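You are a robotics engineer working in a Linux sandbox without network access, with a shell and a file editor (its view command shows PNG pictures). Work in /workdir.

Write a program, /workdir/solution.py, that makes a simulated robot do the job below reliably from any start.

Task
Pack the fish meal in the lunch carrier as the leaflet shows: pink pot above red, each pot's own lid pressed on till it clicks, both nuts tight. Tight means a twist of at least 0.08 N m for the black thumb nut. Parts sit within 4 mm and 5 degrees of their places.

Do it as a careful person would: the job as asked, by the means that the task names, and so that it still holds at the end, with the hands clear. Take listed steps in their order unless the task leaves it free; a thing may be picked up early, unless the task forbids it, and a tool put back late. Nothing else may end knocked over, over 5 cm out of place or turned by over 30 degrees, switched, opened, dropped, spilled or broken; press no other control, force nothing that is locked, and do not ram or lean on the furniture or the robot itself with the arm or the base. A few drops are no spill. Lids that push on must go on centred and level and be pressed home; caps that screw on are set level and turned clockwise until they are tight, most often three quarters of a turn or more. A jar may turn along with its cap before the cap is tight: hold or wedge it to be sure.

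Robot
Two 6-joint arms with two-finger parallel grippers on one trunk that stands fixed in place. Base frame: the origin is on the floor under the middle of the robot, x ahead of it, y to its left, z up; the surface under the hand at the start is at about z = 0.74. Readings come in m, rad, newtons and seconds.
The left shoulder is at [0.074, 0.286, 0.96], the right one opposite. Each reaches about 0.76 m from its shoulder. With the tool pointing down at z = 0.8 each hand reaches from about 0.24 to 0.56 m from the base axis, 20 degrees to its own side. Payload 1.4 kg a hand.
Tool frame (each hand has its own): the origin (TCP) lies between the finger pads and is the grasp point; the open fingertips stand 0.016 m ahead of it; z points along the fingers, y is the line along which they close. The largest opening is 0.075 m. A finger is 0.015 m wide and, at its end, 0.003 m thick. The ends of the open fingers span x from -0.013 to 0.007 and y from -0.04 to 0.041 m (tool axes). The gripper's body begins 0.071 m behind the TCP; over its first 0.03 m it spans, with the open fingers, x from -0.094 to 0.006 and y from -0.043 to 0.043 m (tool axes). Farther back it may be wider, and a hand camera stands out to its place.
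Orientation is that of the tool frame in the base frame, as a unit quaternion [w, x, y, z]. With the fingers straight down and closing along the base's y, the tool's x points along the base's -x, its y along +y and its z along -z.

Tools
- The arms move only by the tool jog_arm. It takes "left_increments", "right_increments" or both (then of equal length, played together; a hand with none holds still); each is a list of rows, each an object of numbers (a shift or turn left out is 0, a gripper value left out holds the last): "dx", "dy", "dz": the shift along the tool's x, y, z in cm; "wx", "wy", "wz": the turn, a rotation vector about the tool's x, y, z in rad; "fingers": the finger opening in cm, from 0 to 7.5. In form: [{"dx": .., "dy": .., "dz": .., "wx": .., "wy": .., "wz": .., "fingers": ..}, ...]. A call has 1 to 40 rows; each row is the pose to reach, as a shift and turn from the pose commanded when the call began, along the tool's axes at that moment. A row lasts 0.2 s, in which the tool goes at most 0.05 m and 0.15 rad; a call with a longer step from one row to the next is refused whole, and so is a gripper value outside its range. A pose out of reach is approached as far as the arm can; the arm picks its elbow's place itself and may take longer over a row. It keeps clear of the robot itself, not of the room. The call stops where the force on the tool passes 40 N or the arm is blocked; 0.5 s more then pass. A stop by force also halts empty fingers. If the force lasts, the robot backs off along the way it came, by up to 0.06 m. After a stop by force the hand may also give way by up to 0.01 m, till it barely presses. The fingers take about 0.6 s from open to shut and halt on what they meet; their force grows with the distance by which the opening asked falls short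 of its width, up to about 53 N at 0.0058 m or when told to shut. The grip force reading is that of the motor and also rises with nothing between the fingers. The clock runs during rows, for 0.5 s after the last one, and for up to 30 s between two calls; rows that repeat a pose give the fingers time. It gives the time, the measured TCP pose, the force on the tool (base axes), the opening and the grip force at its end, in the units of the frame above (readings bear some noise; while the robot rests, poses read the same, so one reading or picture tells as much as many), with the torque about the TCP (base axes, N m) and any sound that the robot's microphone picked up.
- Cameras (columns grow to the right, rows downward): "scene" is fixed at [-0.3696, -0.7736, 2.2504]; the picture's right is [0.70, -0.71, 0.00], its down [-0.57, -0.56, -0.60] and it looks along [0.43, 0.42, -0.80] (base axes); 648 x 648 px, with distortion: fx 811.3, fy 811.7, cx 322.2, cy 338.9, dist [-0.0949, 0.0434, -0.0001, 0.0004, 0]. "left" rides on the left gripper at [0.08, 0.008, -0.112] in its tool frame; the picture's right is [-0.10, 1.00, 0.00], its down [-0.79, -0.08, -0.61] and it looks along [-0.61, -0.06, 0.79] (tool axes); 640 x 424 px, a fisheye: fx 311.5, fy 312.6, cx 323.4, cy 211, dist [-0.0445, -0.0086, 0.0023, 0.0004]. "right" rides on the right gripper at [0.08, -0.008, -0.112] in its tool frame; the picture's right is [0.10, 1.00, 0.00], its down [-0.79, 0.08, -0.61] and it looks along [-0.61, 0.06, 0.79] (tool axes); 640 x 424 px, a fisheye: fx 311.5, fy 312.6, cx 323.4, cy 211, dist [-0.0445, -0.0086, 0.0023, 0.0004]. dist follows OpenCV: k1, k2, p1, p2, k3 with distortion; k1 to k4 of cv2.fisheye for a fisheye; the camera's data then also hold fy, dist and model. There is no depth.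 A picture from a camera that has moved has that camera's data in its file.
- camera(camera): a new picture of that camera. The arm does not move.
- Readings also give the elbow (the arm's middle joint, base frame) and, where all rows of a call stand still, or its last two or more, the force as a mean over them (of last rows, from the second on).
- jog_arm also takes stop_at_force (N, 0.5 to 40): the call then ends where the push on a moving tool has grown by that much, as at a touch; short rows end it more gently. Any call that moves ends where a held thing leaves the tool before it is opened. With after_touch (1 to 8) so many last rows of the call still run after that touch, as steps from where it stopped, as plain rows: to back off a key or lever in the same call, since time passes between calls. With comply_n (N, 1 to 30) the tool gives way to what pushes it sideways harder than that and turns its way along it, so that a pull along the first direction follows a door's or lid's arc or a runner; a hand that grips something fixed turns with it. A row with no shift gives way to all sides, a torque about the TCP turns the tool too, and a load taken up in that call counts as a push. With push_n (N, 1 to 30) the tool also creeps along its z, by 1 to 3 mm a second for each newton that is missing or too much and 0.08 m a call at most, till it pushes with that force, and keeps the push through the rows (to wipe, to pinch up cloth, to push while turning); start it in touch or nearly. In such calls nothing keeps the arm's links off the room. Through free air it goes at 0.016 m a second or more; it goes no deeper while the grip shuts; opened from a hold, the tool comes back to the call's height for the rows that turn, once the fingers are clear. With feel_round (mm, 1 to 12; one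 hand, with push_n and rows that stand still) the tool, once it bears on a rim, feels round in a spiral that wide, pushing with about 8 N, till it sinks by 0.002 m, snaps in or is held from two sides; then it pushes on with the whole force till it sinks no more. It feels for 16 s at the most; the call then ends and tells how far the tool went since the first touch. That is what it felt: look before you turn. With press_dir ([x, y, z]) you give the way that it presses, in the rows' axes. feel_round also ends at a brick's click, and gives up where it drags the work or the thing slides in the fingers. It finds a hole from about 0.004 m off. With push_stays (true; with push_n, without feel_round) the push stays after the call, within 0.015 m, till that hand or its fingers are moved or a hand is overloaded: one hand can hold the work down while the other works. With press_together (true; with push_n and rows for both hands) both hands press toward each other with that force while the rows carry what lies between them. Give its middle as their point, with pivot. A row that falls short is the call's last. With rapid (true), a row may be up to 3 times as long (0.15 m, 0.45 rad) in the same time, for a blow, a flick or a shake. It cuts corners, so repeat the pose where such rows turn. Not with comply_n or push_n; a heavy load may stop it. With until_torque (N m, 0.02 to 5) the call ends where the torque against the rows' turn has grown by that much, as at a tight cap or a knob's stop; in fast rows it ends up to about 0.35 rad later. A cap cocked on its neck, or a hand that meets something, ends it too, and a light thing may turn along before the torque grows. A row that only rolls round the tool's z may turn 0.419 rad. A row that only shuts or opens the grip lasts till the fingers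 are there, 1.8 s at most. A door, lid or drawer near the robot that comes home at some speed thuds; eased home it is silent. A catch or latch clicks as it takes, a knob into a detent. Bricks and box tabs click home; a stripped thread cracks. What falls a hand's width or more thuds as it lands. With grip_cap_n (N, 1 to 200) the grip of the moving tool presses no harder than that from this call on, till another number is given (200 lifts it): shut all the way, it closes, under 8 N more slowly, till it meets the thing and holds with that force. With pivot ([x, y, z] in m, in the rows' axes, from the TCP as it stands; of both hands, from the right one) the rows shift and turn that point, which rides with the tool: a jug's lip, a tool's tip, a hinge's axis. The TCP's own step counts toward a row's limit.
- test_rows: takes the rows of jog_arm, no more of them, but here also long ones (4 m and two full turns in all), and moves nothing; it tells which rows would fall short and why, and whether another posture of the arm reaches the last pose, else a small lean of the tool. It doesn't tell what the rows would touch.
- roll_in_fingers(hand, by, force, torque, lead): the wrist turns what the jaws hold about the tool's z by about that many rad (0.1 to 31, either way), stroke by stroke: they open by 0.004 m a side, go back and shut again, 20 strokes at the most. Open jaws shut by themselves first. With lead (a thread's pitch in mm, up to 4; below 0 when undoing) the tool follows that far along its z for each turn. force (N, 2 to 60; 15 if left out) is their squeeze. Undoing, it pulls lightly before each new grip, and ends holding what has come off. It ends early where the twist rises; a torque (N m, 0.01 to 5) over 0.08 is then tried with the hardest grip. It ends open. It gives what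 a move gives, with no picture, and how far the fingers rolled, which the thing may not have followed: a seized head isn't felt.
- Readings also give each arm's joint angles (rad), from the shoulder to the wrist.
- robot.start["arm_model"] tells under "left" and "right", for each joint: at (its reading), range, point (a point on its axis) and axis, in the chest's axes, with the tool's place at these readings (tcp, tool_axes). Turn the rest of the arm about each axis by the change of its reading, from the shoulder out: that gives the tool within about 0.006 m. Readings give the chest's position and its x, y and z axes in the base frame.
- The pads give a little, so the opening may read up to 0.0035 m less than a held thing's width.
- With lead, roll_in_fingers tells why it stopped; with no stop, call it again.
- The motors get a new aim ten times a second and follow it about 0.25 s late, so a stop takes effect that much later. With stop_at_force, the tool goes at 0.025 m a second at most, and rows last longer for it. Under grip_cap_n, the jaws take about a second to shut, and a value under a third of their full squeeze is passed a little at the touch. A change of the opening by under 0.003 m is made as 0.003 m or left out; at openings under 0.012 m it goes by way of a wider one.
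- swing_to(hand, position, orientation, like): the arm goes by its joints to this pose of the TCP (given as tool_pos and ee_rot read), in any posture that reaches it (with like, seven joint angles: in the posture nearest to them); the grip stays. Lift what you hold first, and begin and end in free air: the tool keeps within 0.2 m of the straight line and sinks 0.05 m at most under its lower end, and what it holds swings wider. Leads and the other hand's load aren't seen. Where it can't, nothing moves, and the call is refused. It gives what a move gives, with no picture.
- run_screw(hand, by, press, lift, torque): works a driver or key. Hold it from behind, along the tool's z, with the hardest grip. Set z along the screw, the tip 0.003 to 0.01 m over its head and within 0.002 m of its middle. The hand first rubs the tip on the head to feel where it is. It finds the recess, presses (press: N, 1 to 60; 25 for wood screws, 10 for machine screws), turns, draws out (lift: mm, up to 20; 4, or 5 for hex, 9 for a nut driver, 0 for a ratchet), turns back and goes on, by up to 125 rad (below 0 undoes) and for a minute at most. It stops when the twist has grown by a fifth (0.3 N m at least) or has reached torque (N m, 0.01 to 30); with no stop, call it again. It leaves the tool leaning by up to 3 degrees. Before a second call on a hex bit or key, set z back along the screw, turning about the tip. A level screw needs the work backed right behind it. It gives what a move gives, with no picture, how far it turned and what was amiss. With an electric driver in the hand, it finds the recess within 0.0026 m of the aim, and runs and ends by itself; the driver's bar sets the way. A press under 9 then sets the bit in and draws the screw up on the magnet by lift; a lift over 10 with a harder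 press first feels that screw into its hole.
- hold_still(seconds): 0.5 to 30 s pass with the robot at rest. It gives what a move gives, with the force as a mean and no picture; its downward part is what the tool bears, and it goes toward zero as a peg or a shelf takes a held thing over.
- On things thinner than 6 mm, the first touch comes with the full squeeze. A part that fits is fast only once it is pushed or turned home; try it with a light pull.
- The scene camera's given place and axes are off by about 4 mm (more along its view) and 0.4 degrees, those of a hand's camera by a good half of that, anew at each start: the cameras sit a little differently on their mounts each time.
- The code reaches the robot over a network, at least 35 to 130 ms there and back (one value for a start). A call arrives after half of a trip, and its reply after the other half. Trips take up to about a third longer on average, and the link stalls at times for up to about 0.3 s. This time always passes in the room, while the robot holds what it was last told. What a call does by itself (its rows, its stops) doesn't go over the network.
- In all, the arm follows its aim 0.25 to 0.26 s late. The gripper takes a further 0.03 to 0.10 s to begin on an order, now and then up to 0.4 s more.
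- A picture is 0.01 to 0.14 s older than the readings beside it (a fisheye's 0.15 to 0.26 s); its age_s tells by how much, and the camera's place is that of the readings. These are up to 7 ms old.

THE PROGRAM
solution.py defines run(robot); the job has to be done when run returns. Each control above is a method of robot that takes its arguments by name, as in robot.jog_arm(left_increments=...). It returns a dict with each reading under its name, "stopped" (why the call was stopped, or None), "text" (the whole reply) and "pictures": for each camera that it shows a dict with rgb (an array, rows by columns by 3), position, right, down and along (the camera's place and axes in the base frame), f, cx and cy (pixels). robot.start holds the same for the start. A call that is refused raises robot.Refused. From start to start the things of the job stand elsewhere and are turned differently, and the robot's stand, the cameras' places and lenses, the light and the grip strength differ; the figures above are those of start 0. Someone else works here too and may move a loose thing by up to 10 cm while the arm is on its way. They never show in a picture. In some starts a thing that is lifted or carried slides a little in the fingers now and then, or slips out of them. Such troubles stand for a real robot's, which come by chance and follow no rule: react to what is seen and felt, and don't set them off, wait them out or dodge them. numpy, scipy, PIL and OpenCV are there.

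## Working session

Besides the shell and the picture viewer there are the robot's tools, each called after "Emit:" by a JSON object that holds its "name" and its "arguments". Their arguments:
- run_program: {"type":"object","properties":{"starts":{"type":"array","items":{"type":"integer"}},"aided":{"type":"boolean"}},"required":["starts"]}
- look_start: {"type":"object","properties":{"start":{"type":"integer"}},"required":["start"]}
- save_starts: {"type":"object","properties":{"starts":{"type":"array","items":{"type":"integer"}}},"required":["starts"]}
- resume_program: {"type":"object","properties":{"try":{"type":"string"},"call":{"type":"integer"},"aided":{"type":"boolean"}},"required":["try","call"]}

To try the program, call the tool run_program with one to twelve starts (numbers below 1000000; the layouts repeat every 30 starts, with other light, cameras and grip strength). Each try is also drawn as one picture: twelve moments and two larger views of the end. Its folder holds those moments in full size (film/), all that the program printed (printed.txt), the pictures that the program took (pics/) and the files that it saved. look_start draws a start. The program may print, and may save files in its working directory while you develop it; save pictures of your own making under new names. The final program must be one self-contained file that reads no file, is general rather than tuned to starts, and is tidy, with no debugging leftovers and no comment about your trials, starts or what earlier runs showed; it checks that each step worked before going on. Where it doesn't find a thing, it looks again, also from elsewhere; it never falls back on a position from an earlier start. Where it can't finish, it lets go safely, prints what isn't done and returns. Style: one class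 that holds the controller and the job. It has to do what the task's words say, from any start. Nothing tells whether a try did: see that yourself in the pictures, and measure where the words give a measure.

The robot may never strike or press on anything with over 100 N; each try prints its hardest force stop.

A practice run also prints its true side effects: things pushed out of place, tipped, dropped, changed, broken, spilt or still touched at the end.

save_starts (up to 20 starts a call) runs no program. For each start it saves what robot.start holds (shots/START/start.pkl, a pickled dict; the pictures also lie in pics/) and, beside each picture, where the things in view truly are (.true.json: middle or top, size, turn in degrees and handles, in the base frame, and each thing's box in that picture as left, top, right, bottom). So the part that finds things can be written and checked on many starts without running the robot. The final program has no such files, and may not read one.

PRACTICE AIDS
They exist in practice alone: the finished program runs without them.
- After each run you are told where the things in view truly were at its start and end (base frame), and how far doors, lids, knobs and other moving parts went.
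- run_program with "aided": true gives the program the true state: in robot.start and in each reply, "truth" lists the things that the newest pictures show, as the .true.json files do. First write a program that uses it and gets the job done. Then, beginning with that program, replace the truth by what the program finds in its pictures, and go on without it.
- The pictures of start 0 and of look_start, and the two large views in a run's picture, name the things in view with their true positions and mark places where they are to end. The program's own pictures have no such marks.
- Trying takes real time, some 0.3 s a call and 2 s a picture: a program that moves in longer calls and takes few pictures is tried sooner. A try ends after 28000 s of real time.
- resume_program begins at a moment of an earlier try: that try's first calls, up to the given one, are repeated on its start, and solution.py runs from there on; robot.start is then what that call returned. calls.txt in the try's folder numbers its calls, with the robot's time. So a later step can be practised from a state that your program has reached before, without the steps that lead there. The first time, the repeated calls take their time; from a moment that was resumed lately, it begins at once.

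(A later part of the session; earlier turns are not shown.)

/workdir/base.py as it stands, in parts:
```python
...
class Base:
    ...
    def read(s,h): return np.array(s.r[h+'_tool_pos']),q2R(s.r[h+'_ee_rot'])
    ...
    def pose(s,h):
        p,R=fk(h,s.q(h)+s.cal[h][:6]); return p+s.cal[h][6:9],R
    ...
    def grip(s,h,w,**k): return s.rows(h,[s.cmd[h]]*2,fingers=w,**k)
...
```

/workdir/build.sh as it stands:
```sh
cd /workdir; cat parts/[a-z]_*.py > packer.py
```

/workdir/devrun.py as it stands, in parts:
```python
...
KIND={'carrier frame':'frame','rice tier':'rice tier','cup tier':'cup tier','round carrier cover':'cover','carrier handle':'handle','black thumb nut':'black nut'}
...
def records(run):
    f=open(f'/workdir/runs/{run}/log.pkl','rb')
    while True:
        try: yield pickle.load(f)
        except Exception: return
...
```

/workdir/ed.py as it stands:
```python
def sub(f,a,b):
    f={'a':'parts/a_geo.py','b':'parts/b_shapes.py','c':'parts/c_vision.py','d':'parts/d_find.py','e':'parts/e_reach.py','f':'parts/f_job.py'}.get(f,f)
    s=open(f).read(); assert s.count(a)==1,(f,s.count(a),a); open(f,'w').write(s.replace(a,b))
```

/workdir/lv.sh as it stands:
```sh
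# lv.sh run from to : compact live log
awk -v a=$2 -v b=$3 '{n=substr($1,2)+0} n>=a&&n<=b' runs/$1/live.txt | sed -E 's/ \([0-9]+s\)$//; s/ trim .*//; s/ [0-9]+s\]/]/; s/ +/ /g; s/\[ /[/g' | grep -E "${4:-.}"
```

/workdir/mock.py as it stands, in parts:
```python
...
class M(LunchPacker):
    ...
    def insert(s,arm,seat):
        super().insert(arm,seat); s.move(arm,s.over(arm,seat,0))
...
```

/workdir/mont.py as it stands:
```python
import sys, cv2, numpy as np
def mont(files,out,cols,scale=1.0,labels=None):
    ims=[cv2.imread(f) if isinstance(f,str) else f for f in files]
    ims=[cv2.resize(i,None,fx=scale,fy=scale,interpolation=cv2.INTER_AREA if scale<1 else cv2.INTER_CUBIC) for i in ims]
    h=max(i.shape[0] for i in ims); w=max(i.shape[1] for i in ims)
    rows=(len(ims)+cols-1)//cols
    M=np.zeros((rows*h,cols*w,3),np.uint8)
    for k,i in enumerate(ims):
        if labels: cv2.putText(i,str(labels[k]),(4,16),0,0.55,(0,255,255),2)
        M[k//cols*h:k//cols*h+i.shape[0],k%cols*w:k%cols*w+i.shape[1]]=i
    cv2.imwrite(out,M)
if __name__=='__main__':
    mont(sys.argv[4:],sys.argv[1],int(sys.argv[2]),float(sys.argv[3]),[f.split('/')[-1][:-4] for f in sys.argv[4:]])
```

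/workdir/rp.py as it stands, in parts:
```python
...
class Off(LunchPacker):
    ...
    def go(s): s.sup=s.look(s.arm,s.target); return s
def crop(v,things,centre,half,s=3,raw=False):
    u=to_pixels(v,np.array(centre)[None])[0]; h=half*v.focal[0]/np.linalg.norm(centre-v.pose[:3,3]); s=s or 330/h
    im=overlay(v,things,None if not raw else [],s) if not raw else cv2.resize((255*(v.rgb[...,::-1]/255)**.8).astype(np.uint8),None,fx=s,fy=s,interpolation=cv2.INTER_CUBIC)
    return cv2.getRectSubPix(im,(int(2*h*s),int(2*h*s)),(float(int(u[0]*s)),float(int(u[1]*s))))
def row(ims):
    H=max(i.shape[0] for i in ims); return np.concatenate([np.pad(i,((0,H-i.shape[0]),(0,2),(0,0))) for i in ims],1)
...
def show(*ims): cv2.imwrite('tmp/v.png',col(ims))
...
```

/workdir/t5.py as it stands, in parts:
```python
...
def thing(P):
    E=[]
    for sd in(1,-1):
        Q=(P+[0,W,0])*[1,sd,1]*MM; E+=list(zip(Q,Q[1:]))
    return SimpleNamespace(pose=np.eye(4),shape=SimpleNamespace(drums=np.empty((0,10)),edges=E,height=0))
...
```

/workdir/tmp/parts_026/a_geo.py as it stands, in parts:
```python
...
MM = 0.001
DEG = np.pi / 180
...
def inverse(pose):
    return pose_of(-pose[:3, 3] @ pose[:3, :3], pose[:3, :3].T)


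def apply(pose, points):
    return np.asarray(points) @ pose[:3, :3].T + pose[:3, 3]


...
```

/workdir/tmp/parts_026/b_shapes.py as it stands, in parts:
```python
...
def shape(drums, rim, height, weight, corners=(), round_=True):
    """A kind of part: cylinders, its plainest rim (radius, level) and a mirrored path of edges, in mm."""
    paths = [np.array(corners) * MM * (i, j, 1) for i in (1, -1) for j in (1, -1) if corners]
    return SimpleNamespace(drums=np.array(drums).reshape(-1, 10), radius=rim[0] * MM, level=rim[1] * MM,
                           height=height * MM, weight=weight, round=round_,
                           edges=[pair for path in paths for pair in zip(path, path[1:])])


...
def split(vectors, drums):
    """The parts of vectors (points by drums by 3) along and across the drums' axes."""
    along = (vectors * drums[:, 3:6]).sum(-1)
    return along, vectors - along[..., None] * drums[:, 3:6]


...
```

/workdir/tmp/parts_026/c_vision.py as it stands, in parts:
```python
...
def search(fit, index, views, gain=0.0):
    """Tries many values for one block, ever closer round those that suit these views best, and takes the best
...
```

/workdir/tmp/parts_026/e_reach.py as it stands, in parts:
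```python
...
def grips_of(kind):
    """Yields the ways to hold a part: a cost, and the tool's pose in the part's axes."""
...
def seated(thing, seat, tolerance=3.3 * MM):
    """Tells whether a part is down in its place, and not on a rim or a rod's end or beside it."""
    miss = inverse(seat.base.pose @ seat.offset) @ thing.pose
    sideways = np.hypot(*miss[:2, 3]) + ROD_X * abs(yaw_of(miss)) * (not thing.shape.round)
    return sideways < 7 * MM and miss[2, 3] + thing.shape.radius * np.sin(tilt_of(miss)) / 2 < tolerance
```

```bash
cd /workdir; cat > /tmp/e.py <<'E'
import sys; sys.path.insert(0,'/workdir')
from ed import sub
sub('e','''def grips_of(kind):
    """Yields the ways to hold a part: a cost, and the tool's pose in the part's axes."""''','''def grips_of(kind, packing):
    """Yields the ways to hold a part: a cost, and the tool's pose in the part's axes."""''')
sub('e','''        cost = abs(pitch - how.pitch) / (20 * DEG)
''','''        cost = abs(pitch - how.pitch) / (20 * DEG)
        if kind == "nut" and packing:
            # Seen from straight above, a nut that stands on a rod's end looks like one that is on the rod.
            cost += max(3 * DEG - pitch, 0) / (2 * DEG)
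''')
sub('f','sorted(grips_of(thing.kind), key=lambda entry: entry[0])','sorted(grips_of(thing.kind, bool(seats[0].base)), key=lambda entry: entry[0])')
sub('f','''            if seated(thing, seat, 5 * MM):''','''            if seated(thing, seat, 3.5 * MM if thing.kind == "nut" else 5 * MM):''')
E
python3 /tmp/e.py; sh build.sh; cat mock.py | head -70; python3 t60.py
```

```text
"""kinematic mock: checks planner and flow on the true layouts (dev)"""
import sys,time,pickle,vis
from dv import *
import packer as P
class Robot:
    class Refused(Exception): pass
    def __init__(s,start):
        s.start=pickle.load(open(f'shots/{start}/start.pkl','rb')); s.cmd={h:pose_of(s.start[h+'_tool_pos'],Rotation.from_quat(np.roll(s.start[h+'_ee_rot'],-1)).as_matrix()) for h in SIDE}; s.w={h:.075 for h in SIDE}; s.t=0; s.n=0; s.path=[]
    def rep(s,text=''):
        r={'stopped':None,'text':text}; s.n+=1
        for h in SIDE: r[h+'_tool_pos']=s.cmd[h][:3,3]; r[h+'_ee_rot']=np.roll(Rotation.from_matrix(s.cmd[h][:3,:3]).as_quat(),1); r[h+'_gripper_width']=s.w[h]
        return r
    def swing_to(s,hand,position,orientation): s.cmd[hand]=pose_of(position,Rotation.from_quat(np.roll(orientation,-1)).as_matrix()); return s.rep()
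    def test_rows(s,**k):
        assert len(list(k.values())[0])<=40; return {'text':'every row is in reach'}
    def jog_arm(s,grip_cap_n=None,**k):
        (key,rows),=k.items(); h=key.split('_')[0]; assert 0<len(rows)<=40; o=last=s.cmd[h]
        for r in rows:
            p=o@pose_of([r[a]/100 for a in('dx','dy','dz')],Rotation.from_rotvec([r[a] for a in('wx','wy','wz')]).as_matrix())
            assert np.linalg.norm(p[:3,3]-last[:3,3])<.05 and np.linalg.norm(rotvec(p@inverse(last)))<.15,'long row'
            last=p; s.path.append((h,p))
            if 'fingers' in r: s.w[h]=max(r['fingers']/100,s.expect)
        s.cmd[h]=last; s.t+=.2*len(rows)+.6; return s.rep('snap' if s.snap else '')
    expect=0; snap=False
P.JOINT_STIFFNESS[:]=1e9
class M(LunchPacker):
    def explore(s,attempt):
        for h in SIDE: s.survey(s.use(h),0)
        s.things=[from_truth(t) for t in vis.truth(s.st) if known(t)]
        y=[t for t in s.things if t.kind=='frame'][0].pose[1,3]
        s.trays=TR.get(s.st) or [np.float32([[.24,y+k*.16],[.58,y+k*.16],[.58,y+k*.45],[.24,y+k*.45]]) for k in(1,-1)]
        return True
    def shoot(s,arm): return None
    def look(s,arm,target=None):
        s.looks+=1
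        if arm.held: arm.held.pose=s.tool(arm)@arm.grasp
        if s.stack: s.restack()
        s.snaps.append((arm.hand,s.tool(arm),arm.width,pickle.dumps([(t.kind,t.pose) for t in s.things]),arm.held and arm.held.kind,target and target.kind,len(s.stack)))
        return 1
    def set_fingers(s,arm,o,squeeze=200):
        s.robot.expect=0
        if o==0 and s.tgt: s.robot.expect=HANDLING[s.tgt.kind].width
        super().set_fingers(arm,o,squeeze)
    def pick(s,arm,thing,grip):
        s.tgt=thing; super().pick(arm,thing,grip); s.tgt=None
    def press_lid(s,a,lid):
        s.robot.snap=True; r=super().press_lid(a,lid); s.robot.snap=False; return r
    def tighten_nut(s,a,nut):
        s.tgt=nut
        try: super().tighten_nut(a,nut)
        except RuntimeError as e:
            if 'tight' not in str(e): raise
        s.move(s.active,shift(z=.035)@s.active.aim); s.tgt=None; return True
    def plan_strokes(s,nut):
        r=super().plan_strokes(nut); a=s.arms[r[0]]; D=drums_of([t for t in s.things if t is not nut]); PP=[turning_grip(nut,h,r[1]) for h in r[2]]
        print('  strokes',np.round(nut.pose[:2,3],2),r[0],round(r[1]/DEG),np.round(r[2][[0,-1]]/DEG),'room %.0f slack %.2f'%(1e3*min(clearance(p,hand_points(.033),D) for p in PP),min(slack(a,shift(z=.03)@p) for p in PP))); return r
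    def insert(s,arm,seat):
        super().insert(arm,seat); s.move(arm,s.over(arm,seat,0))
    def let_go(s,arm):
        if arm.held.kind=='frame' or not s.inserting: s.move(arm,shift(z=.008)@arm.aim)
        return super().let_go(arm)
    inserting=True; tgt=None; looks=0
    def set_down(s,arm,seat):
        s.inserting=False; super().set_down(arm,seat); s.inserting=True
    def plan(s,arm,thing,seats,obs):
        t0=time.time(); p=super().plan(arm,thing,seats,obs); how=HANDLING[thing.kind]
        if p:
            D=np.r_[drums_of([t for t in obs if t is not thing]),rims_of(s.trays)]; g=seat_pose(p.seat)@p.grip; hd=lambda T:np.arctan2(-T[0,1],T[1,1])/DEG
            msg='cost %.1f pitch %3.0f hd %4.0f -> %4.0f  room %.0f %.0f slack %.2f %.2f'%(p.cost,np.arcsin(p.pose[2,0])/-DEG,hd(p.pose),hd(g),clearance(p.pose,hand_points(how.opening),D)*1e3,clearance(g,hand_points(how.parting),D)*1e3,slack(arm,p.pose),slack(arm,g))
        else: msg='none'
unused ['__init__']
unread fields {'identity'}
long [] longest funcs [(28, 'pick'), (28, 'press_lid'), (29, 'plan'), (33, 'search'), (37, 'curves_of'), (45, 'tighten_nut')]
```

```bash
cd /workdir; sed -n 70,140p mock.py; ls shots | tr '\n' ' '; time python3 mock.py 12 2>&1 | grep -i "nut\|packed\|Not"
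```

```text
        else: msg='none'
        if VERB or thing.kind=='nut' and (not p or p.cost>3): print('  %-11s %5s'%(thing.name,arm.hand),np.round(thing.pose[:2,3],2),'' if seats[0].base or thing.kind=='frame' else 'FETCH',msg,'%.1fs'%(time.time()-t0))
        return p
    def travel(s,arm,goal):
        n=len(s.robot.path); super().travel(arm,goal); pts=hand_points(arm.width)
        if arm.held: pts=np.r_[pts,apply(arm.grasp,foot_points(arm.held))]
        D=drums_of([t for t in s.things if t is not arm.held]); c=[clearance(p,pts,D) for h,p in s.robot.path[n:]]; sl=min(slack(arm,p) for h,p in s.robot.path[n:]); o=min(np.linalg.norm(p[:3,3]-s.robot.cmd[s.other(arm).hand][:3,3]) for h,p in s.robot.path[n:])
        if min(c)<.005 and s.things or sl<.05 or o<.18: print('   travel',arm.hand,arm.held and arm.held.name,'room %.0f at %d/%d slack %.2f other %.2f'%(min(c)*1e3,np.argmin(c),len(c),sl,o),np.round(goal[:3,3],2))
try: TR=pickle.load(open('tmp/trays.pkl','rb'))
except: TR={}
VERB=len(sys.argv)==2
if __name__=='__main__':
  for st in map(int,sys.argv[1:]):
    t0=time.time(); r=Robot(st); m=M(r); m.st=st; m.snaps=[]; print('start',st); m.work(); print('  calls',r.n,'sim',round(r.t),'looks',m.looks,'cpu',round(time.time()-t0))
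    if VERB: pickle.dump(m.snaps,open('tmp/snaps.pkl','wb'))
0 1 10 11 12 13 14 15 16 17 18 19 2 3 4 5 6 7 8 9   black nut   right [ 0.2  -0.25]  cost 23.2 pitch  -9 hd   43 ->  -57  room 3 11 slack 0.50 0.23 0.4s
  black nut   right [ 0.2  -0.25] FETCH cost 14.1 pitch  -9 hd   43 ->   13  room 3 20 slack 0.50 0.79 1.1s
  black nut   right [ 0.2  -0.25] FETCH cost 14.1 pitch  -9 hd   43 ->   13  room 3 20 slack 0.50 0.79 0.9s
  black nut   right [ 0.26 -0.37]  cost 4.4 pitch  21 hd -110 ->  113  room 8 13 slack 0.35 0.43 1.1s
  black nut   right [ 0.33 -0.24]  cost 1.1 pitch  21 hd   13 ->  -17  room 20 10 slack 0.54 0.48 0.7s
The lunch carrier is packed.
real	0m20.190s
user	0m20.268s
sys	0m0.056s
```

Emit:
{"name": "save_starts", "arguments": {"starts": [20,21,22,23,24,25,26,27,28,29]}}

```text
shots/20: start.pkl, pics/000_scene.true.json, pics/000_right.true.json, pics/000_left.true.json
shots/21: start.pkl, pics/000_scene.true.json, pics/000_right.true.json, pics/000_left.true.json
shots/22: start.pkl, pics/000_scene.true.json, pics/000_right.true.json, pics/000_left.true.json
shots/23: start.pkl, pics/000_scene.true.json, pics/000_right.true.json, pics/000_left.true.json
shots/24: start.pkl, pics/000_scene.true.json, pics/000_right.true.json, pics/000_left.true.json
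shots/25: start.pkl, pics/000_scene.true.json, pics/000_right.true.json, pics/000_left.true.json
shots/26: start.pkl, pics/000_scene.true.json, pics/000_right.true.json, pics/000_left.true.json
shots/27: start.pkl, pics/000_scene.true.json, pics/000_right.true.json, pics/000_left.true.json
shots/28: start.pkl, pics/000_scene.true.json, pics/000_right.true.json, pics/000_left.true.json
shots/29: start.pkl, pics/000_scene.true.json, pics/000_right.true.json, pics/000_left.true.json
```

```bash
cd /workdir; (python3 mock.py $(seq 0 14) > tmp/m1.txt 2>&1 &) ; python3 mock.py $(seq 15 29) > tmp/m2.txt 2>&1; sleep 15; cat tmp/m1.txt tmp/m2.txt | grep -v "strokes\|calls\|is packed" | cut -c1-130 | uniq | tr -s ' ' | head -120
```

```text
start 0
start 1
 travel right None room 20 at 0/9 slack 0.04 other 0.33 [ 0.32 -0.32 0.98]
 black nut right [ 0.31 -0.29] cost 5.3 pitch 15 hd -4 -> 93 room 4 8 slack 0.51 0.45 0.6s
 black nut right [ 0.31 -0.29] FETCH cost 3.8 pitch 9 hd -4 -> 6 room 6 20 slack 0.62 0.95 1.3s
 black nut right [ 0.31 -0.29] FETCH cost 3.8 pitch 9 hd -4 -> 6 room 6 20 slack 0.62 0.95 1.1s
 black nut right [ 0.33 -0.4 ] cost 6.3 pitch 21 hd -68 -> 113 room 10 13 slack 0.65 0.43 1.0s
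 black nut right [ 0.33 -0.4 ] FETCH cost 5.7 pitch 15 hd -68 -> -8 room 9 20 slack 0.72 0.83 2.1s
 black nut right [ 0.33 -0.4 ] FETCH cost 5.7 pitch 15 hd -68 -> -8 room 9 20 slack 0.72 0.83 1.8s
start 2
 black nut right [ 0.63 -0.4 ] cost 8.7 pitch 33 hd -62 -> 93 room 3 13 slack 0.41 0.61 0.4s
 black nut right [ 0.63 -0.4 ] FETCH cost 8.4 pitch 33 hd -62 -> -22 room 3 20 slack 0.41 1.09 0.5s
start 3
start 4
 black nut right [ 0.4 -0.43] cost 3.4 pitch 15 hd -0 -> -7 room 14 9 slack 1.05 0.44 1.0s
start 5
 black nut right [ 0.22 -0.28] cost 9.9 pitch 21 hd -77 -> 113 room 6 13 slack 0.28 0.43 0.8s
 black nut right [ 0.22 -0.28] FETCH cost 6.8 pitch -9 hd 3 -> 13 room 4 20 slack 0.60 0.83 1.6s
 black nut right [ 0.22 -0.28] FETCH cost 6.8 pitch -9 hd 3 -> 13 room 4 20 slack 0.60 0.83 1.3s
 black nut right [ 0.22 -0.36] cost 8.4 pitch 15 hd -80 -> 103 room 10 11 slack 0.27 0.39 0.7s
 black nut right [ 0.22 -0.36] FETCH cost 6.7 pitch -15 hd 0 -> -10 room 4 20 slack 0.73 0.71 1.3s
 black nut right [ 0.22 -0.36] FETCH cost 6.7 pitch -15 hd 0 -> -10 room 4 20 slack 0.73 0.71 1.1s
start 6
 black nut right [ 0.39 -0.28] cost 5.5 pitch 21 hd -0 -> 113 room 4 10 slack 0.73 0.45 1.0s
 black nut right [ 0.39 -0.28] FETCH cost 4.8 pitch 15 hd -0 -> -0 room 3 20 slack 0.86 1.04 2.5s
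 black nut right [ 0.39 -0.28] FETCH cost 4.8 pitch 15 hd -0 -> -0 room 3 20 slack 0.86 1.04 2.1s
start 7
 black nut right [ 0.38 -0.45] cost 3.3 pitch 27 hd -95 -> 93 room 10 12 slack 0.74 0.53 1.1s
start 8
 travel right None room 20 at 0/9 slack 0.04 other 0.32 [ 0.32 -0.32 0.98]
start 9
 black nut right [ 0.21 -0.15] none 0.3s
 black nut right [ 0.21 -0.15] FETCH cost 17.8 pitch -9 hd 0 -> 30 room 3 20 slack 0.71 0.71 0.9s
 black nut right [ 0.54 -0.14] cost 3.2 pitch 33 hd 5 -> 93 room 9 13 slack 1.28 0.63 0.9s
start 10
 travel right None room 20 at 0/15 slack 0.05 other 0.37 [ 0.32 -0.32 0.98]
start 11
 black nut right [ 0.27 -0.48] cost 8.5 pitch 15 hd -55 -> -17 room 5 11 slack 0.65 0.47 0.9s
 black nut right [ 0.27 -0.48] FETCH cost 7.4 pitch -9 hd 5 -> -35 room 3 20 slack 0.87 0.72 1.7s
start 12
 black nut right [ 0.2 -0.25] cost 23.2 pitch -9 hd 43 -> -57 room 3 11 slack 0.50 0.23 0.5s
 black nut right [ 0.2 -0.25] FETCH cost 14.1 pitch -9 hd 43 -> 13 room 3 20 slack 0.50 0.79 1.1s
 black nut right [ 0.2 -0.25] FETCH cost 14.1 pitch -9 hd 43 -> 13 room 3 20 slack 0.50 0.79 0.9s
 black nut right [ 0.26 -0.37] cost 4.4 pitch 21 hd -110 -> 113 room 8 13 slack 0.35 0.43 1.1s
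start 13
 black nut right [ 0.24 -0.35] cost 3.1 pitch 21 hd -97 -> 113 room 15 10 slack 0.36 0.45 1.1s
start 14
 black nut right [ 0.26 -0.5 ] cost 3.8 pitch 33 hd -89 -> -7 room 9 13 slack 0.47 0.48 1.0s
start 15
 black nut right [ 0.3 -0.35] cost 4.3 pitch 27 hd -98 -> 93 room 8 12 slack 0.38 0.53 1.3s
start 16
 black nut right [ 0.25 -0.39] cost 8.1 pitch 21 hd -68 -> 113 room 8 13 slack 0.33 0.43 0.9s
 black nut right [ 0.25 -0.39] FETCH cost 7.3 pitch 15 hd -68 -> -28 room 7 14 slack 0.40 0.83 1.8s
 black nut right [ 0.25 -0.39] FETCH cost 7.3 pitch 15 hd -68 -> -28 room 7 14 slack 0.40 0.83 1.3s
 black nut right [ 0.3 -0.39] cost 3.7 pitch 27 hd -92 -> 93 room 9 12 slack 0.59 0.53 1.1s
start 17
start 18
 black nut right [ 0.26 -0.25] cost 6.9 pitch 21 hd 102 -> 93 room 5 10 slack 0.40 0.40 1.0s
start 19
start 20
 black nut right [ 0.24 -0.42] cost 5.3 pitch 21 hd -102 -> 113 room 13 13 slack 0.42 0.43 1.2s
 black nut right [ 0.24 -0.42] FETCH cost 4.6 pitch 15 hd -102 -> -32 room 12 20 slack 0.45 0.75 2.9s
 black nut right [ 0.24 -0.42] FETCH cost 4.6 pitch 15 hd -102 -> -32 room 12 20 slack 0.45 0.75 2.2s
start 21
 black nut right [ 0.57 -0.24] cost 5.3 pitch 33 hd -2 -> 93 room 6 13 slack 1.26 0.61 1.0s
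 black nut right [ 0.57 -0.24] FETCH cost 5.0 pitch 33 hd -2 -> 8 room 6 20 slack 1.26 0.95 2.2s
start 22
 black nut right [ 0.22 -0.4 ] cost 9.7 pitch 15 hd -98 -> 103 room 2 11 slack 0.35 0.39 0.8s
 black nut right [ 0.22 -0.4 ] FETCH cost 3.9 pitch -9 hd 2 -> -8 room 8 20 slack 0.67 0.84 1.9s
 black nut right [ 0.22 -0.4 ] FETCH cost 3.9 pitch -9 hd 2 -> -8 room 8 20 slack 0.67 0.84 1.4s
start 23
 travel right None room 20 at 0/10 slack 0.04 other 0.29 [ 0.32 -0.32 0.98]
start 24
start 25
 black nut right [ 0.21 -0.36] cost 13.7 pitch -9 hd 47 -> -57 room 7 11 slack 0.42 0.23 0.6s
 black nut right [ 0.21 -0.36] FETCH cost 3.6 pitch -15 hd 27 -> -13 room 9 17 slack 0.58 0.61 1.4s
 black nut right [ 0.21 -0.36] FETCH cost 3.6 pitch -15 hd 27 -> -13 room 9 17 slack 0.58 0.61 1.0s
start 26
start 27
start 28
start 29
 black nut right [ 0.26 -0.22] cost 13.5 pitch -9 hd -1 -> 173 room 8 10 slack 0.82 0.23 0.6s
```

```bash
cd /workdir; cat > t66.py <<'E'
import sys,glob,re
for run in sorted(sum([glob.glob(f'runs/{r}_start*') for r in sys.argv[1:]],[])):
    try: L=open(run+'/live.txt').read().split('\n')
    except: continue
    last={};flag=None
    for l in L:
        m=re.search(r'plan (.*?) (left|right) \[(.*?)\]',l)
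        if m:
            p=[float(x) for x in m[3].split()]
            if flag and m[1] in last:
                q=last[m[1]]; print(run[5:],m[1],q,'->',p,'d %.0f'%((p[0]-q[0])**2+(p[1]-q[1])**2)**.5,'|',flag[:50]); 
            flag=None; last[m[1]]=p
        if 'Trying again' in l: flag=l.split('again: ')[1]
E
python3 t66.py 019 020 021 022 023 024 | grep -v "d [0-9] "; cat t61.py
```

```text
019_start0 yellow pot [549.0, -172.0] -> [520.0, -167.0] d 29 | the yellow pot is not where it was
019_start9 yellow pot [516.0, -77.0] -> [501.0, -71.0] d 16 | stopped in row 5 (right hand): the held thing left
021_start0 green pot [503.0, -238.0] -> [564.0, -301.0] d 88 | the green pot is not where it was
021_start1 rice tier [554.0, 432.0] -> [565.0, 438.0] d 13 | the rice tier does not go in
021_start1 rice tier [565.0, 438.0] -> [343.0, 2.0] d 489 | the rice tier does not sit in its place
021_start12 green pot [447.0, -240.0] -> [477.0, -197.0] d 52 | the green pot is not where it was
021_start2 cup tier [405.0, 381.0] -> [340.0, -1.0] d 387 | the cup tier does not sit in its place
021_start3 black nut [340.0, -444.0] -> [391.0, -444.0] d 51 | the black nut does not sit in its place
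021_start9 cup tier [476.0, 306.0] -> [344.0, 61.0] d 278 | the cup tier does not sit in its place
021_start9 pink lid [419.0, -75.0] -> [313.0, 41.0] d 157 | the pink lid does not sit in its place
022_start10 yellow lid [468.0, -320.0] -> [434.0, -234.0] d 92 | the yellow lid is not where it was
022_start13 handle [274.0, -186.0] -> [342.0, 4.0] d 202 | stopped in row 11 (right hand): the held thing lef
022_start39 black nut [214.0, -154.0] -> [218.0, -167.0] d 14 | the black nut is not where it was
022_start39 black nut [218.0, -167.0] -> [214.0, -158.0] d 10 | the black nut is not where it was
022_start5 cup tier [463.0, 255.0] -> [447.0, 309.0] d 56 | the cup tier is not where it was
022_start5 black nut [211.0, -360.0] -> [322.0, -248.0] d 158 | the black nut is not where it was
022_start6 cup tier [616.0, 207.0] -> [605.0, 265.0] d 59 | the cup tier is not where it was
022_start6 black nut [385.0, -285.0] -> [292.0, 46.0] d 344 | the black nut does not sit in its place
022_start7 red pot [610.0, -325.0] -> [555.0, -362.0] d 66 | the red pot is not where it was
023_start14 red lid [371.0, -338.0] -> [337.0, -276.0] d 71 | the red lid is not where it was
023_start15 yellow pot [733.0, -229.0] -> [749.0, -227.0] d 16 | a pose is out of reach
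023_start16 black nut [366.0, -355.0] -> [390.0, -54.0] d 302 | the black nut is not where it was
023_start16 black nut [390.0, -54.0] -> [541.0, -274.0] d 267 | the black nut is not where it was
023_start16 black nut [541.0, -274.0] -> [392.0, -51.0] d 268 | the black nut is not where it was
023_start18 red lid [342.0, -146.0] -> [408.0, -144.0] d 66 | the red lid is not where it was
023_start19 yellow pot [595.0, -128.0] -> [567.0, -127.0] d 28 | the yellow pot is not where it was
023_start31 green pot [555.0, -244.0] -> [584.0, -321.0] d 82 | the green pot is not where it was
023_start62 yellow lid [485.0, -383.0] -> [437.0, -358.0] d 54 | the yellow lid is not where it was
023_start69 black nut [335.0, -174.0] -> [552.0, -149.0] d 218 | stopped in row 3 (left hand): the held thing left 
024_start33 yellow pot [588.0, -237.0] -> [564.0, -203.0] d 42 | stopped in row 9 (right hand): the held thing left
024_start33 yellow pot [564.0, -203.0] -> [493.0, -100.0] d 125 | stopped in row 11 (right hand): the held thing lef
024_start33 red pot [592.0, -370.0] -> [579.0, -269.0] d 102 | stopped in row 10 (right hand): the held thing lef
024_start38 yellow lid [465.0, -417.0] -> [439.0, -344.0] d 77 | the yellow lid is not where it was
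024_start41 handle [320.0, -348.0] -> [352.0, -395.0] d 57 | the handle is not where it was
024_start43 cup tier [308.0, 448.0] -> [338.0, 4.0] d 445 | the cup tier does not sit in its place
024_start47 green pot [560.0, -172.0] -> [592.0, -232.0] d 68 | the green pot is not where it was
"""pink above red, lids on own pots, from the truth of aided runs"""
import sys,glob
from dv import *
from devrun import records
for run in sorted(glob.glob('runs/%s_*'%sys.argv[1])):
    last={}
    for r in records(run[5:]):
        if r['kind']=='shot':
            T={t['name']:t for t in r['shot'][5]}
            if 'carrier frame' in T:
                f=T['carrier frame']; F=upright(f['centre'],wrap(f['yaw']*DEG,np.pi))
                for n,t in T.items():
                    if 'dip' in n: last[n]=(apply(inverse(F),t['centre'])*1e3,t['centre'][2],t['tilt'])
    print(run[9:],' | '.join('%s %s %.0f,%.0f z%.0f t%d'%(n[0],n[-3:],v[0][0],v[0][1],v[1]*1e3,v[2]) for n,v in sorted(last.items())))
```

```bash
cd /workdir; sh lv.sh 024_start43 1676 1860 "look|plan" | cut -c1-230 | sed -E 's/\| held [^m]*miss/miss/' | head -30; cat dv.py | head -40
```

```text
[1679] plan black nut right [364. -416.] cost 0.9 pitch 21 hd -20 -> 99
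[1682] look r #381 black nut sup 0.50 moved [-0.5 0.7 0.5] 0.0 z 739.5 tilt 2.9 || T [-4.7 -8.7 0. ] tilt 0
[1684] look r #382 black nut sup 0.45 moved [-0.5 0.9 0.7] -0.0 z 740.2 tilt 3.1 || T [-5.2 -7.8 0.7] tilt 0
[1690] look r #383 black nut sup 0.36 moved [0.6 0. -0.2] 0.0 z 740.0 tilt 2.8 || T [-4.6 -7.8 0.5] tilt 0
[1693] look r #384 - sup 0.53 | held 0.53 [-1. 0.5 1.1] [-0.3 -0.9 0.1] tilt 2.2
[1697] look r #385 frame sup 0.34 moved [-0.7 4.9 -1. ] -4.8 z 741.1 tilt 0.7 miss [4.6 3.8 32.6] side 6.0 || T [-0.7 -3.5 1.6] tilt 0 rel [0.1 0.6 -3.2] htilt 1
[1705] look r #387 frame sup 0.35 moved [0.1 -0.1 0.6] 0.1 z 741.7 tilt 0.9 miss [-1.3 1.1 21.4] side 1.7 || T [-0.2 -3.4 2.2] tilt 0 rel [-0.2 1.5 -4.4] htilt 0
[1712] look r #389 frame sup 0.35 moved [0. -0.7 -0.7] -0.1 z 741.0 tilt 1.0 miss [-0.4 1. 16.8] side 1.1 || T [-0.1 -4.1 1.5] tilt 0 rel [-0.4 2.2 -4. ] htilt 1
[1717] look r #391 frame sup 0.35 moved [1.2 -1.1 0.2] 0.1 z 741.2 tilt 0.8 miss [-0.5 1.4 11.6] side 1.5 || T [0.8 -5.5 1.7] tilt 0 rel [-0.8 2.4 -4.2] htilt 1
[1722] look r #393 frame sup 0.35 moved [-1.1 0.9 0.2] -0.1 z 741.4 tilt 1.2 miss [0. -0.9 12. ] side 0.9 || T [0.3 -4.7 1.9] tilt 0 rel [-0.7 1.9 -3.2] htilt 1
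[1733] look r #395 frame sup 0.36 moved [-0.7 0.3 -0.9] 0.1 z 740.6 tilt 0.8 miss [2.1 0. 6.5] side 2.1 || T [-0.8 -4.2 1.1] tilt 0 rel [-0.1 2. -3.4] htilt 1
[1738] look r #397 frame sup 0.35 moved [-0.3 -0. 1.1] 0.2 z 741.7 tilt 0.9 miss [-0.4 -1.2 23.2] side 1.3 || T [-0.9 -4. 2.2] tilt 0 rel [-0.2 2.2 -4.6] htilt 0
[1742] look r #399 frame sup 0.34 moved [0.4 0. -0.2] -0.0 z 741.5 tilt 0.9 miss [0. -0.2 22.9] side 0.2 || T [-0.6 -4.2 2. ] tilt 0 rel [0.1 2. -4.9] htilt 0
[1748] look r #401 frame sup 0.36 moved [1.4 -0.7 0.2] -0.0 z 741.7 tilt 0.7 miss [-0.9 -0.4 14.6] side 1.0 || T [0.6 -4.7 2.2] tilt 0 rel [-0. 2. -4.] htilt 0
[1753] look r #403 frame sup 0.36 moved [-0.3 -0.3 -0.3] -0.2 z 741.4 tilt 0.8 miss [0.3 0.9 13. ] side 1.0 || T [0.4 -5.2 1.9] tilt 0 rel [0.2 2. -3.9] htilt 0
[1760] look r #405 frame sup 0.35 moved [-0. 0.3 0.5] 0.3 z 741.9 tilt 0.8 miss [0.3 -0.2 12.7] side 0.3 || T [0.4 -4.8 2.4] tilt 0 rel [-0.6 2.1 -4.1] htilt 0
[1771] look r #407 frame sup 0.36 moved [-0.4 -0.1 -0.7] -0.2 z 741.1 tilt 0.8 miss [0.7 -1.1 5.5] side 1.3 || T [0.1 -4.2 1.6] tilt 0 rel [-0.4 1.8 -3.9] htilt 0
[1776] look r #409 frame sup 0.35 moved [-0.1 0.1 0.3] -0.1 z 741.4 tilt 0.9 miss [0.1 1.4 23. ] side 1.4 || T [0.2 -4.6 1.9] tilt 0 rel [0.2 1.6 -3.8] htilt 0
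[1784] look r #411 frame sup 0.35 moved [0.8 -0.1 0.4] -0.1 z 741.8 tilt 0.7 miss [0.3 -2.5 20.6] side 2.5 || T [0.7 -4.4 2.3] tilt 0 rel [-0.1 1. -3.9] htilt 1
[1788] look r #413 frame sup 0.34 moved [-0.5 0. -0.2] 0.3 z 741.6 tilt 0.8 miss [-0.1 -1.8 16.7] side 1.8 || T [0.3 -4.6 2.1] tilt 0 rel [-0. 1.6 -4. ] htilt 1
[1793] look r #415 frame sup 0.36 moved [-0.2 0.2 -0.7] 0.0 z 740.9 tilt 0.9 miss [0.5 -1.7 15.5] side 1.7 || T [0.1 -4.7 1.4] tilt 0 rel [-0.4 1.5 -3.4] htilt 1
[1805] look r #417 frame sup 0.34 moved [0.2 -0.4 -0.6] -0.1 z 740.3 tilt 0.9 miss [0.7 -2.4 6.1] side 2.5 || T [0.3 -4.4 0.8] tilt 0 rel [-0.3 1.3 -3.3] htilt 1
[1810] look r #419 frame sup 0.36 moved [-1.1 1. 1.2] -0.0 z 741.5 tilt 0.9 miss [0.9 -2.1 23.6] side 2.3 || T [-0.8 -3.7 2. ] tilt 0 rel [0. 1.4 -4.1] htilt 0
[1815] look r #421 frame sup 0.35 moved [-0.2 0.8 -0.1] 0.3 z 741.4 tilt 0.9 miss [-0.1 1.2 24. ] side 1.2 || T [-1.1 -3.4 1.9] tilt 0 rel [0.2 0.5 -2.9] htilt 0
[1823] look r #423 frame sup 0.34 moved [1.5 -0.9 0.4] -0.4 z 741.8 tilt 0.8 miss [-0.9 3.1 12.8] side 3.3 || T [0.2 -3.9 2.3] tilt 0 rel [-0.2 1.4 -3.8] htilt 0
[1831] look r #425 frame sup 0.34 moved [0.2 -0.4 0.1] 0.1 z 741.9 tilt 0.8 miss [-0.7 2.8 12.1] side 2.9 || T [0.3 -4.4 2.4] tilt 0 rel [-0.9 2.1 -4.5] htilt 0
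[1837] look r #427 frame sup 0.35 moved [0.6 -0.5 -0.4] -0.3 z 741.5 tilt 0.8 miss [0.1 1.4 14. ] side 1.4 || T [0.9 -4.9 2. ] tilt 0 rel [-0.4 1.6 -4.6] htilt 0
[1849] look r #429 frame sup 0.35 moved [0.3 -0.6 -0.3] 0.3 z 741.2 tilt 0.7 miss [-0.5 2.2 -0.9] side 2.3 || T [1.1 -5.2 1.7] tilt 0 rel [-0.9 1.8 -4.3] htilt 1
[1858] look r #431 black nut sup 0.41 moved [-0. -4. -3.5] -0.3 z 918.8 tilt 1.6 || T [1.2 -8. 1.3] tilt 0
"""dev helpers for the vision core"""
import pickle, time
from base import logpics, cal12
from packer import *
from mont import mont
np.set_printoptions(precision=2,suppress=True,linewidth=200)
KIND={'carrier frame':'frame','rice tier':'rice tier','cup tier':'cup tier','round carrier cover':'cover','carrier handle':'handle','black thumb nut':'nut'}
def from_truth(t):
    n=t['name']; k=KIND.get(n) or n.split()[-1]; col=n.split()[0] if k in('pot','lid','nut') else None
    th=new_thing(k,upright([t['centre'][0],t['centre'][1],t['centre'][2]-SHAPES[k].height/2],t['yaw']*DEG),col); th.t=t
    if t['tilt']==0: th.pose[2,3]=t['foot_top_z'][0]
    return th
def logview(c):
    hands=[(pose_of(*c.tool[h]),c.r[h+'_gripper_width']) for h in SIDE]
    v=new_view(c.d,pose_of(c.p,c.R),hands); v.hand=c.h; v.tools=dict(zip(SIDE,hands)); return v
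def overlay(view,things,only=None,s=2,box=None,gam=0.8):
    im=cv2.resize((255*(view.rgb[...,::-1]/255)**gam).astype(np.uint8),None,fx=s,fy=s,interpolation=cv2.INTER_CUBIC); D=drums_of(things)
    for t in (only or things):
        l=outline(t,view,D)
        if l:
            m=edge_match(l,view.edges[0])[0]
            for u,k in zip(l.pixels,m): cv2.circle(im,tuple(np.round(((u+.5)*s-.5)*16).astype(int)),14,(0,255,255) if k>0.35 else (255,0,255),-1,cv2.LINE_AA,4)
    c=cv2.findContours(cv2.resize(view.mask,None,fx=s,fy=s,interpolation=cv2.INTER_NEAREST),cv2.RETR_LIST,cv2.CHAIN_APPROX_NONE)[0]; cv2.drawContours(im,c,-1,(255,128,0))
    return im if box is None else im[int(box[1]*s):int(box[3]*s),int(box[0]*s):int(box[2]*s)].copy()
def known(t): return t['name'] in KIND or t['name'].split()[-1] in('pot','lid')
```

```bash
cd /workdir; cat > t67.py <<'E'
import sys
from rp import *
rows=[]
for a in sys.argv[2:]:
    run,k=a.split(':'); o=Off(run,int(k)).go(); h=o.arm.held; c=h.pose[:3,3]
    half=float(sys.argv[1])*MM
    rows.append(row([cv2.resize(crop(v,o.things,c,half,0,raw),(380,380)) for v in o.views for raw in (False,True)]))
show(*rows)
E
python3 t67.py 32 024_start43:405 024_start43:407 024_start43:429
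```

```text
(no output)
```

View /workdir/tmp/v.png

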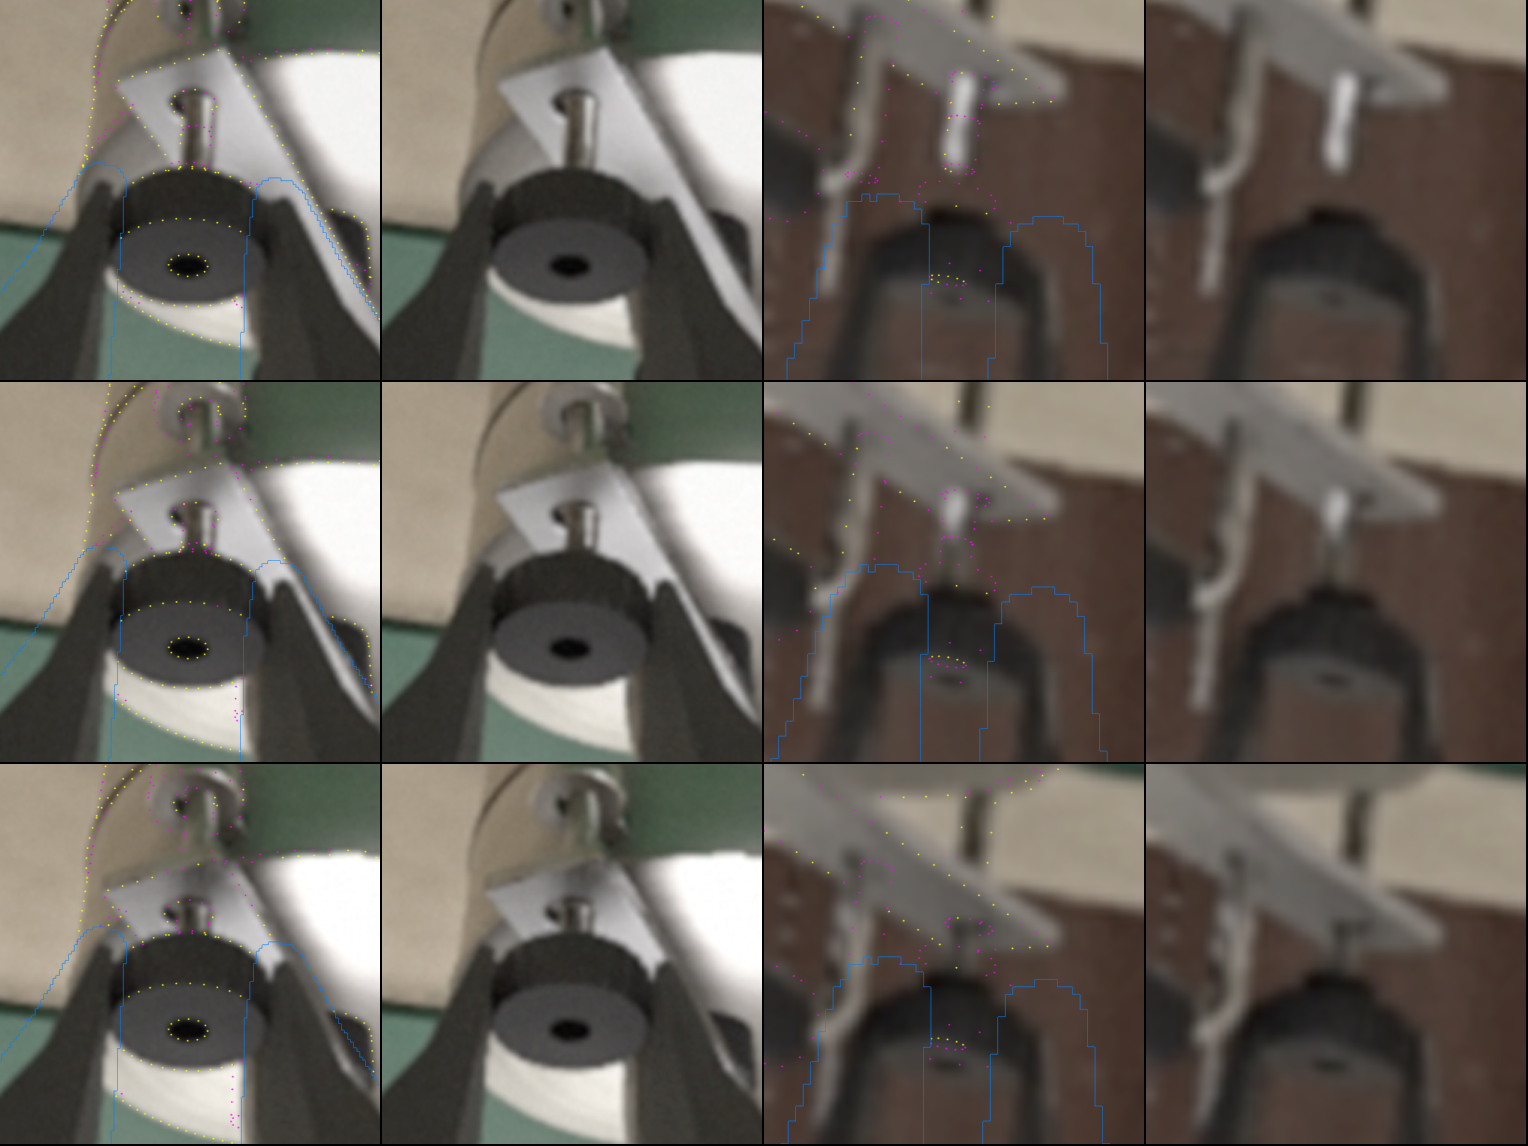

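```bash
cd /workdir; cat > t68.py <<'E'
"""held nut: distance from own camera at the pick and at later looks; true height error near the rod"""
import sys,glob
from dv import *
from devrun import records
kind=sys.argv[1]
for run in sorted(sum([glob.glob(f'runs/{r}_start*') for r in sys.argv[2:]],[])):
    seq=[];out=[]
    for r in records(run[5:]):
        if r['kind']!='look': continue
        b=pickle.loads(r['state']); a=pickle.loads(r['after']); arm=a['arms'][r['hand']]; arm0=b['arms'][r['hand']]
        if not arm.held or arm.held.kind!=kind:
            if seq: out.append(seq); seq=[]
            continue
        eye=arm.mount[:3,3]; mid=lambda g:apply(g,[0,0,.010])
        if not seq: seq.append([np.linalg.norm(mid(arm0.grasp)-eye)*1e3,mid(arm0.grasp)*1e3,np.degrees(np.arcsin(-arm.grip[2,0])),None])
        e=None
        T=[t for sh in r['shots'] for t in sh[5]]
        if r['target'] is not None and a['stack']:
            F=a['stack'][0]; tf=[t for t in T if t['name']=='carrier frame']; tn=[t for t in T if KIND.get(t['name'])==kind]
            if tf and tn:
                tn=min(tn,key=lambda t:np.linalg.norm(np.array(t['centre'])-arm.held.pose[:3,3]))
                e=(apply(inverse(F.pose),apply(arm.held.pose,[0,0,arm.held.shape.height/2]))[2]-(tn['centre'][2]-.740))*1e3
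        seq.append([np.linalg.norm(mid(arm.grasp)-eye)*1e3,mid(arm.grasp)*1e3,None,e])
    for s in out:
        E=[x[3] for x in s if x[3] is not None]
        if E: print(run[5:],'pitch %.0f'%s[0][2],'at pick',s[0][1].round(1),'drift',np.round([x[0]-s[0][0] for x in s[1:7]],1),'last %.1f'%(s[-1][0]-s[0][0]),'z err %.1f'%np.median(E),len(E))
E
python3 t68.py nut 023 024
```

```text
023_start14 pitch 33 at pick [ 1.4  0.1 17.1] drift [1.6 1.5 1.6 2.3 1.9 2.3] last 2.3 z err 1.3 5
023_start14 pitch 21 at pick [-1.6  0.3 12.6] drift [ 1.1  1.3  1.1 -0.9  1.3  1.3] last 0.4 z err 0.8 8
023_start15 pitch 15 at pick [-1.2 -0.4 10.2] drift [0.1 0.2 2.4 2.7 2.4 2. ] last 2.0 z err 0.6 8
023_start15 pitch 15 at pick [0.2 1.  9.2] drift [1.1 1.5 2.  2.1 2.3 2.6] last 2.8 z err 0.9 8
023_start16 pitch 33 at pick [-2.4  0.3 13.8] drift [1.4 0.7 0.7 0.7 2.9 3. ] last 3.3 z err -0.6 11
023_start16 pitch 21 at pick [-2.1  1.9 13.6] drift [0.6 1.5 2.9 4.2 4.7 3.5] last 4.0 z err -4.1 11
023_start16 pitch 27 at pick [ 2.7 -0.1  8.8] drift [-0.5  1.   4.4  5.2  5.8  5.8] last 7.0 z err -4.8 7
023_start16 pitch 39 at pick [-3.2  0.9 13.7] drift [-1.1 -1.6  0.6  2.1  1.9  1. ] last 1.6 z err -2.8 31
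023_start17 pitch 21 at pick [-0.6 -1.1 12.1] drift [1.3 2.8 2.2 1.1 2.  1.9] last 1.8 z err 0.7 7
023_start17 pitch 33 at pick [ 0.1  0.3 17.3] drift [ 0.7 -0.9 -0.8 -0.9 -0.9 -0.6] last -0.3 z err 0.4 7
023_start18 pitch 33 at pick [-1.4 -0.1 13. ] drift [1.3 1.  1.2 1.5 1.4 2.8] last 1.0 z err 0.5 7
023_start18 pitch 27 at pick [-0.3  0.7 11.3] drift [2.  1.6 1.5 1.3 2.3 1.3] last 2.9 z err -0.9 7
023_start19 pitch 21 at pick [-3.2  1.  12. ] drift [ 0.8  1.1  0.5 -0.2  0.3  1.2] last 0.9 z err 1.4 7
023_start19 pitch 21 at pick [-1.5  1.4 18.4] drift [ 0.8  0.9 -0.4 -0.7 -0.7 -1.3] last -1.1 z err -0.4 7
023_start31 pitch 9 at pick [-0.7 -0.6  9.8] drift [1.3 2.  2.7 2.8 3.4 4.1] last 4.1 z err 0.2 5
023_start31 pitch 21 at pick [ 0.2  0.  15. ] drift [1.6 0.8 1.6 1.4 1.1 0.7] last 1.5 z err 0.9 6
023_start35 pitch 15 at pick [-2.9  0.4  8.1] drift [0.3 1.1 1.7 1.6 2.6 1.7] last 1.7 z err 1.6 5
023_start35 pitch 15 at pick [-3.4  1.   9.9] drift [0.  0.3 0.6 0.6 0.8 0.9] last 0.9 z err 0.5 5
023_start62 pitch 15 at pick [-1.2 -0.5  9.3] drift [-0.1 -0.2 -1.2 -0.8 -0.3  0.9] last 1.2 z err 0.3 26
023_start62 pitch 33 at pick [ 1.1  0.3 16.8] drift [1.6 0.7 0.9 0.7 1.1 1.2] last 0.4 z err -0.1 8
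023_start69 pitch 27 at pick [-0.9 -0.1 10.5] drift [1.9 2.4 1.6 1.8 1.7 1.6] last 2.5 z err 0.8 7
023_start69 pitch 39 at pick [-0.8  1.5 16.5] drift [1.4 0.7 0.2 0.9 0.2 0.1] last 0.1 z err 0.6 5
024_start30 pitch 15 at pick [-0.2  1.4  7.6] drift [0.7 1.8 2.1 2.9 2.2 3.1] last 3.1 z err 1.7 5
024_start30 pitch 21 at pick [-2.1  1.5 11.1] drift [1.7 2.8 2.2 2.4 3.3 2.8] last 3.1 z err 0.7 8
024_start33 pitch 15 at pick [ 0.  -1.1  8.2] drift [1.1 2.  2.3 2.4 2.4 2.3] last 3.0 z err 1.3 7
024_start33 pitch 15 at pick [-1.8  0.2 10.9] drift [0.5 0.5 0.5 0.6 0.5 1.2] last 1.2 z err -0.6 5
024_start34 pitch 15 at pick [-0.4 -1.4  8.3] drift [0.7 2.2 2.6 3.4 4.2 3.6] last 3.1 z err 0.1 13
024_start34 pitch 21 at pick [-1.4  0.3 10. ] drift [2.4 3.  3.8 3.9 3.8 4.2] last 4.4 z err 0.7 6
024_start36 pitch 27 at pick [-3.2  1.9 13.3] drift [1.4 1.6 1.  0.3 0.6 0.6] last 0.6 z err 1.7 6
024_start36 pitch 21 at pick [-4.   1.6 12.1] drift [0.3 1.1 1.  0.7 0.9 1.3] last 1.3 z err 1.4 5
024_start37 pitch 27 at pick [-1.7 -0.5 15.7] drift [ 0.7  1.2  1.1 -0.2  0.1 -0.3] last -2.7 z err 2.9 13
024_start37 pitch 21 at pick [-4.5  1.4  8.9] drift [1.4 1.9 2.  2.4 2.5 3.3] last 1.8 z err -2.3 40
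024_start37 pitch 27 at pick [-2.8  0.5 10.5] drift [1.  1.5 1.5 1.3 1.2 1.7] last 1.7 z err -1.0 5
024_start38 pitch 21 at pick [-0.4  0.9 16.9] drift [1.6 1.9 1.1 1.2 0.7 1. ] last 0.5 z err 1.5 6
024_start38 pitch 21 at pick [-0.7  1.7  9.8] drift [0.8 1.2 1.3 1.3 1.  2. ] last 2.0 z err 0.8 5
024_start41 pitch 21 at pick [ 1.6  1.  14.8] drift [1.7 2.3 2.5 3.3 3.4 3.4] last 3.0 z err 0.2 6
024_start41 pitch 21 at pick [-2.4 -0.4  9.9] drift [-0.4  1.4  1.6  1.8  1.7  2.3] last 2.3 z err 1.1 5
024_start43 pitch 15 at pick [-0.9  0.5 10.3] drift [-0.3  0.4  2.3  2.4  4.4  3.9] last 4.6 z err 0.2 31
024_start43 pitch 21 at pick [-1.8 -0.1 13. ] drift [1.4 2.7 4.1 3.8 4.  3.5] last 3.9 z err -2.8 23
024_start46 pitch 21 at pick [-1.  -0.8 15.1] drift [2.  3.  2.7 2.9 3.1 2.6] last 2.7 z err 0.8 6
024_start46 pitch 21 at pick [-0.3  2.8 15.8] drift [2.2 2.4 1.5 2.6 2.9 3.5] last 3.5 z err 0.9 5
024_start47 pitch 21 at pick [-1.2  1.  12.2] drift [1.3 1.6 1.1 1.3 0.9 1.1] last 1.1 z err 0.0 5
024_start47 pitch 33 at pick [ 0.3  2.5 16.1] drift [ 1.2  1.   0.5 -0.3 -0.   0.4] last 0.4 z err -0.4 5
```

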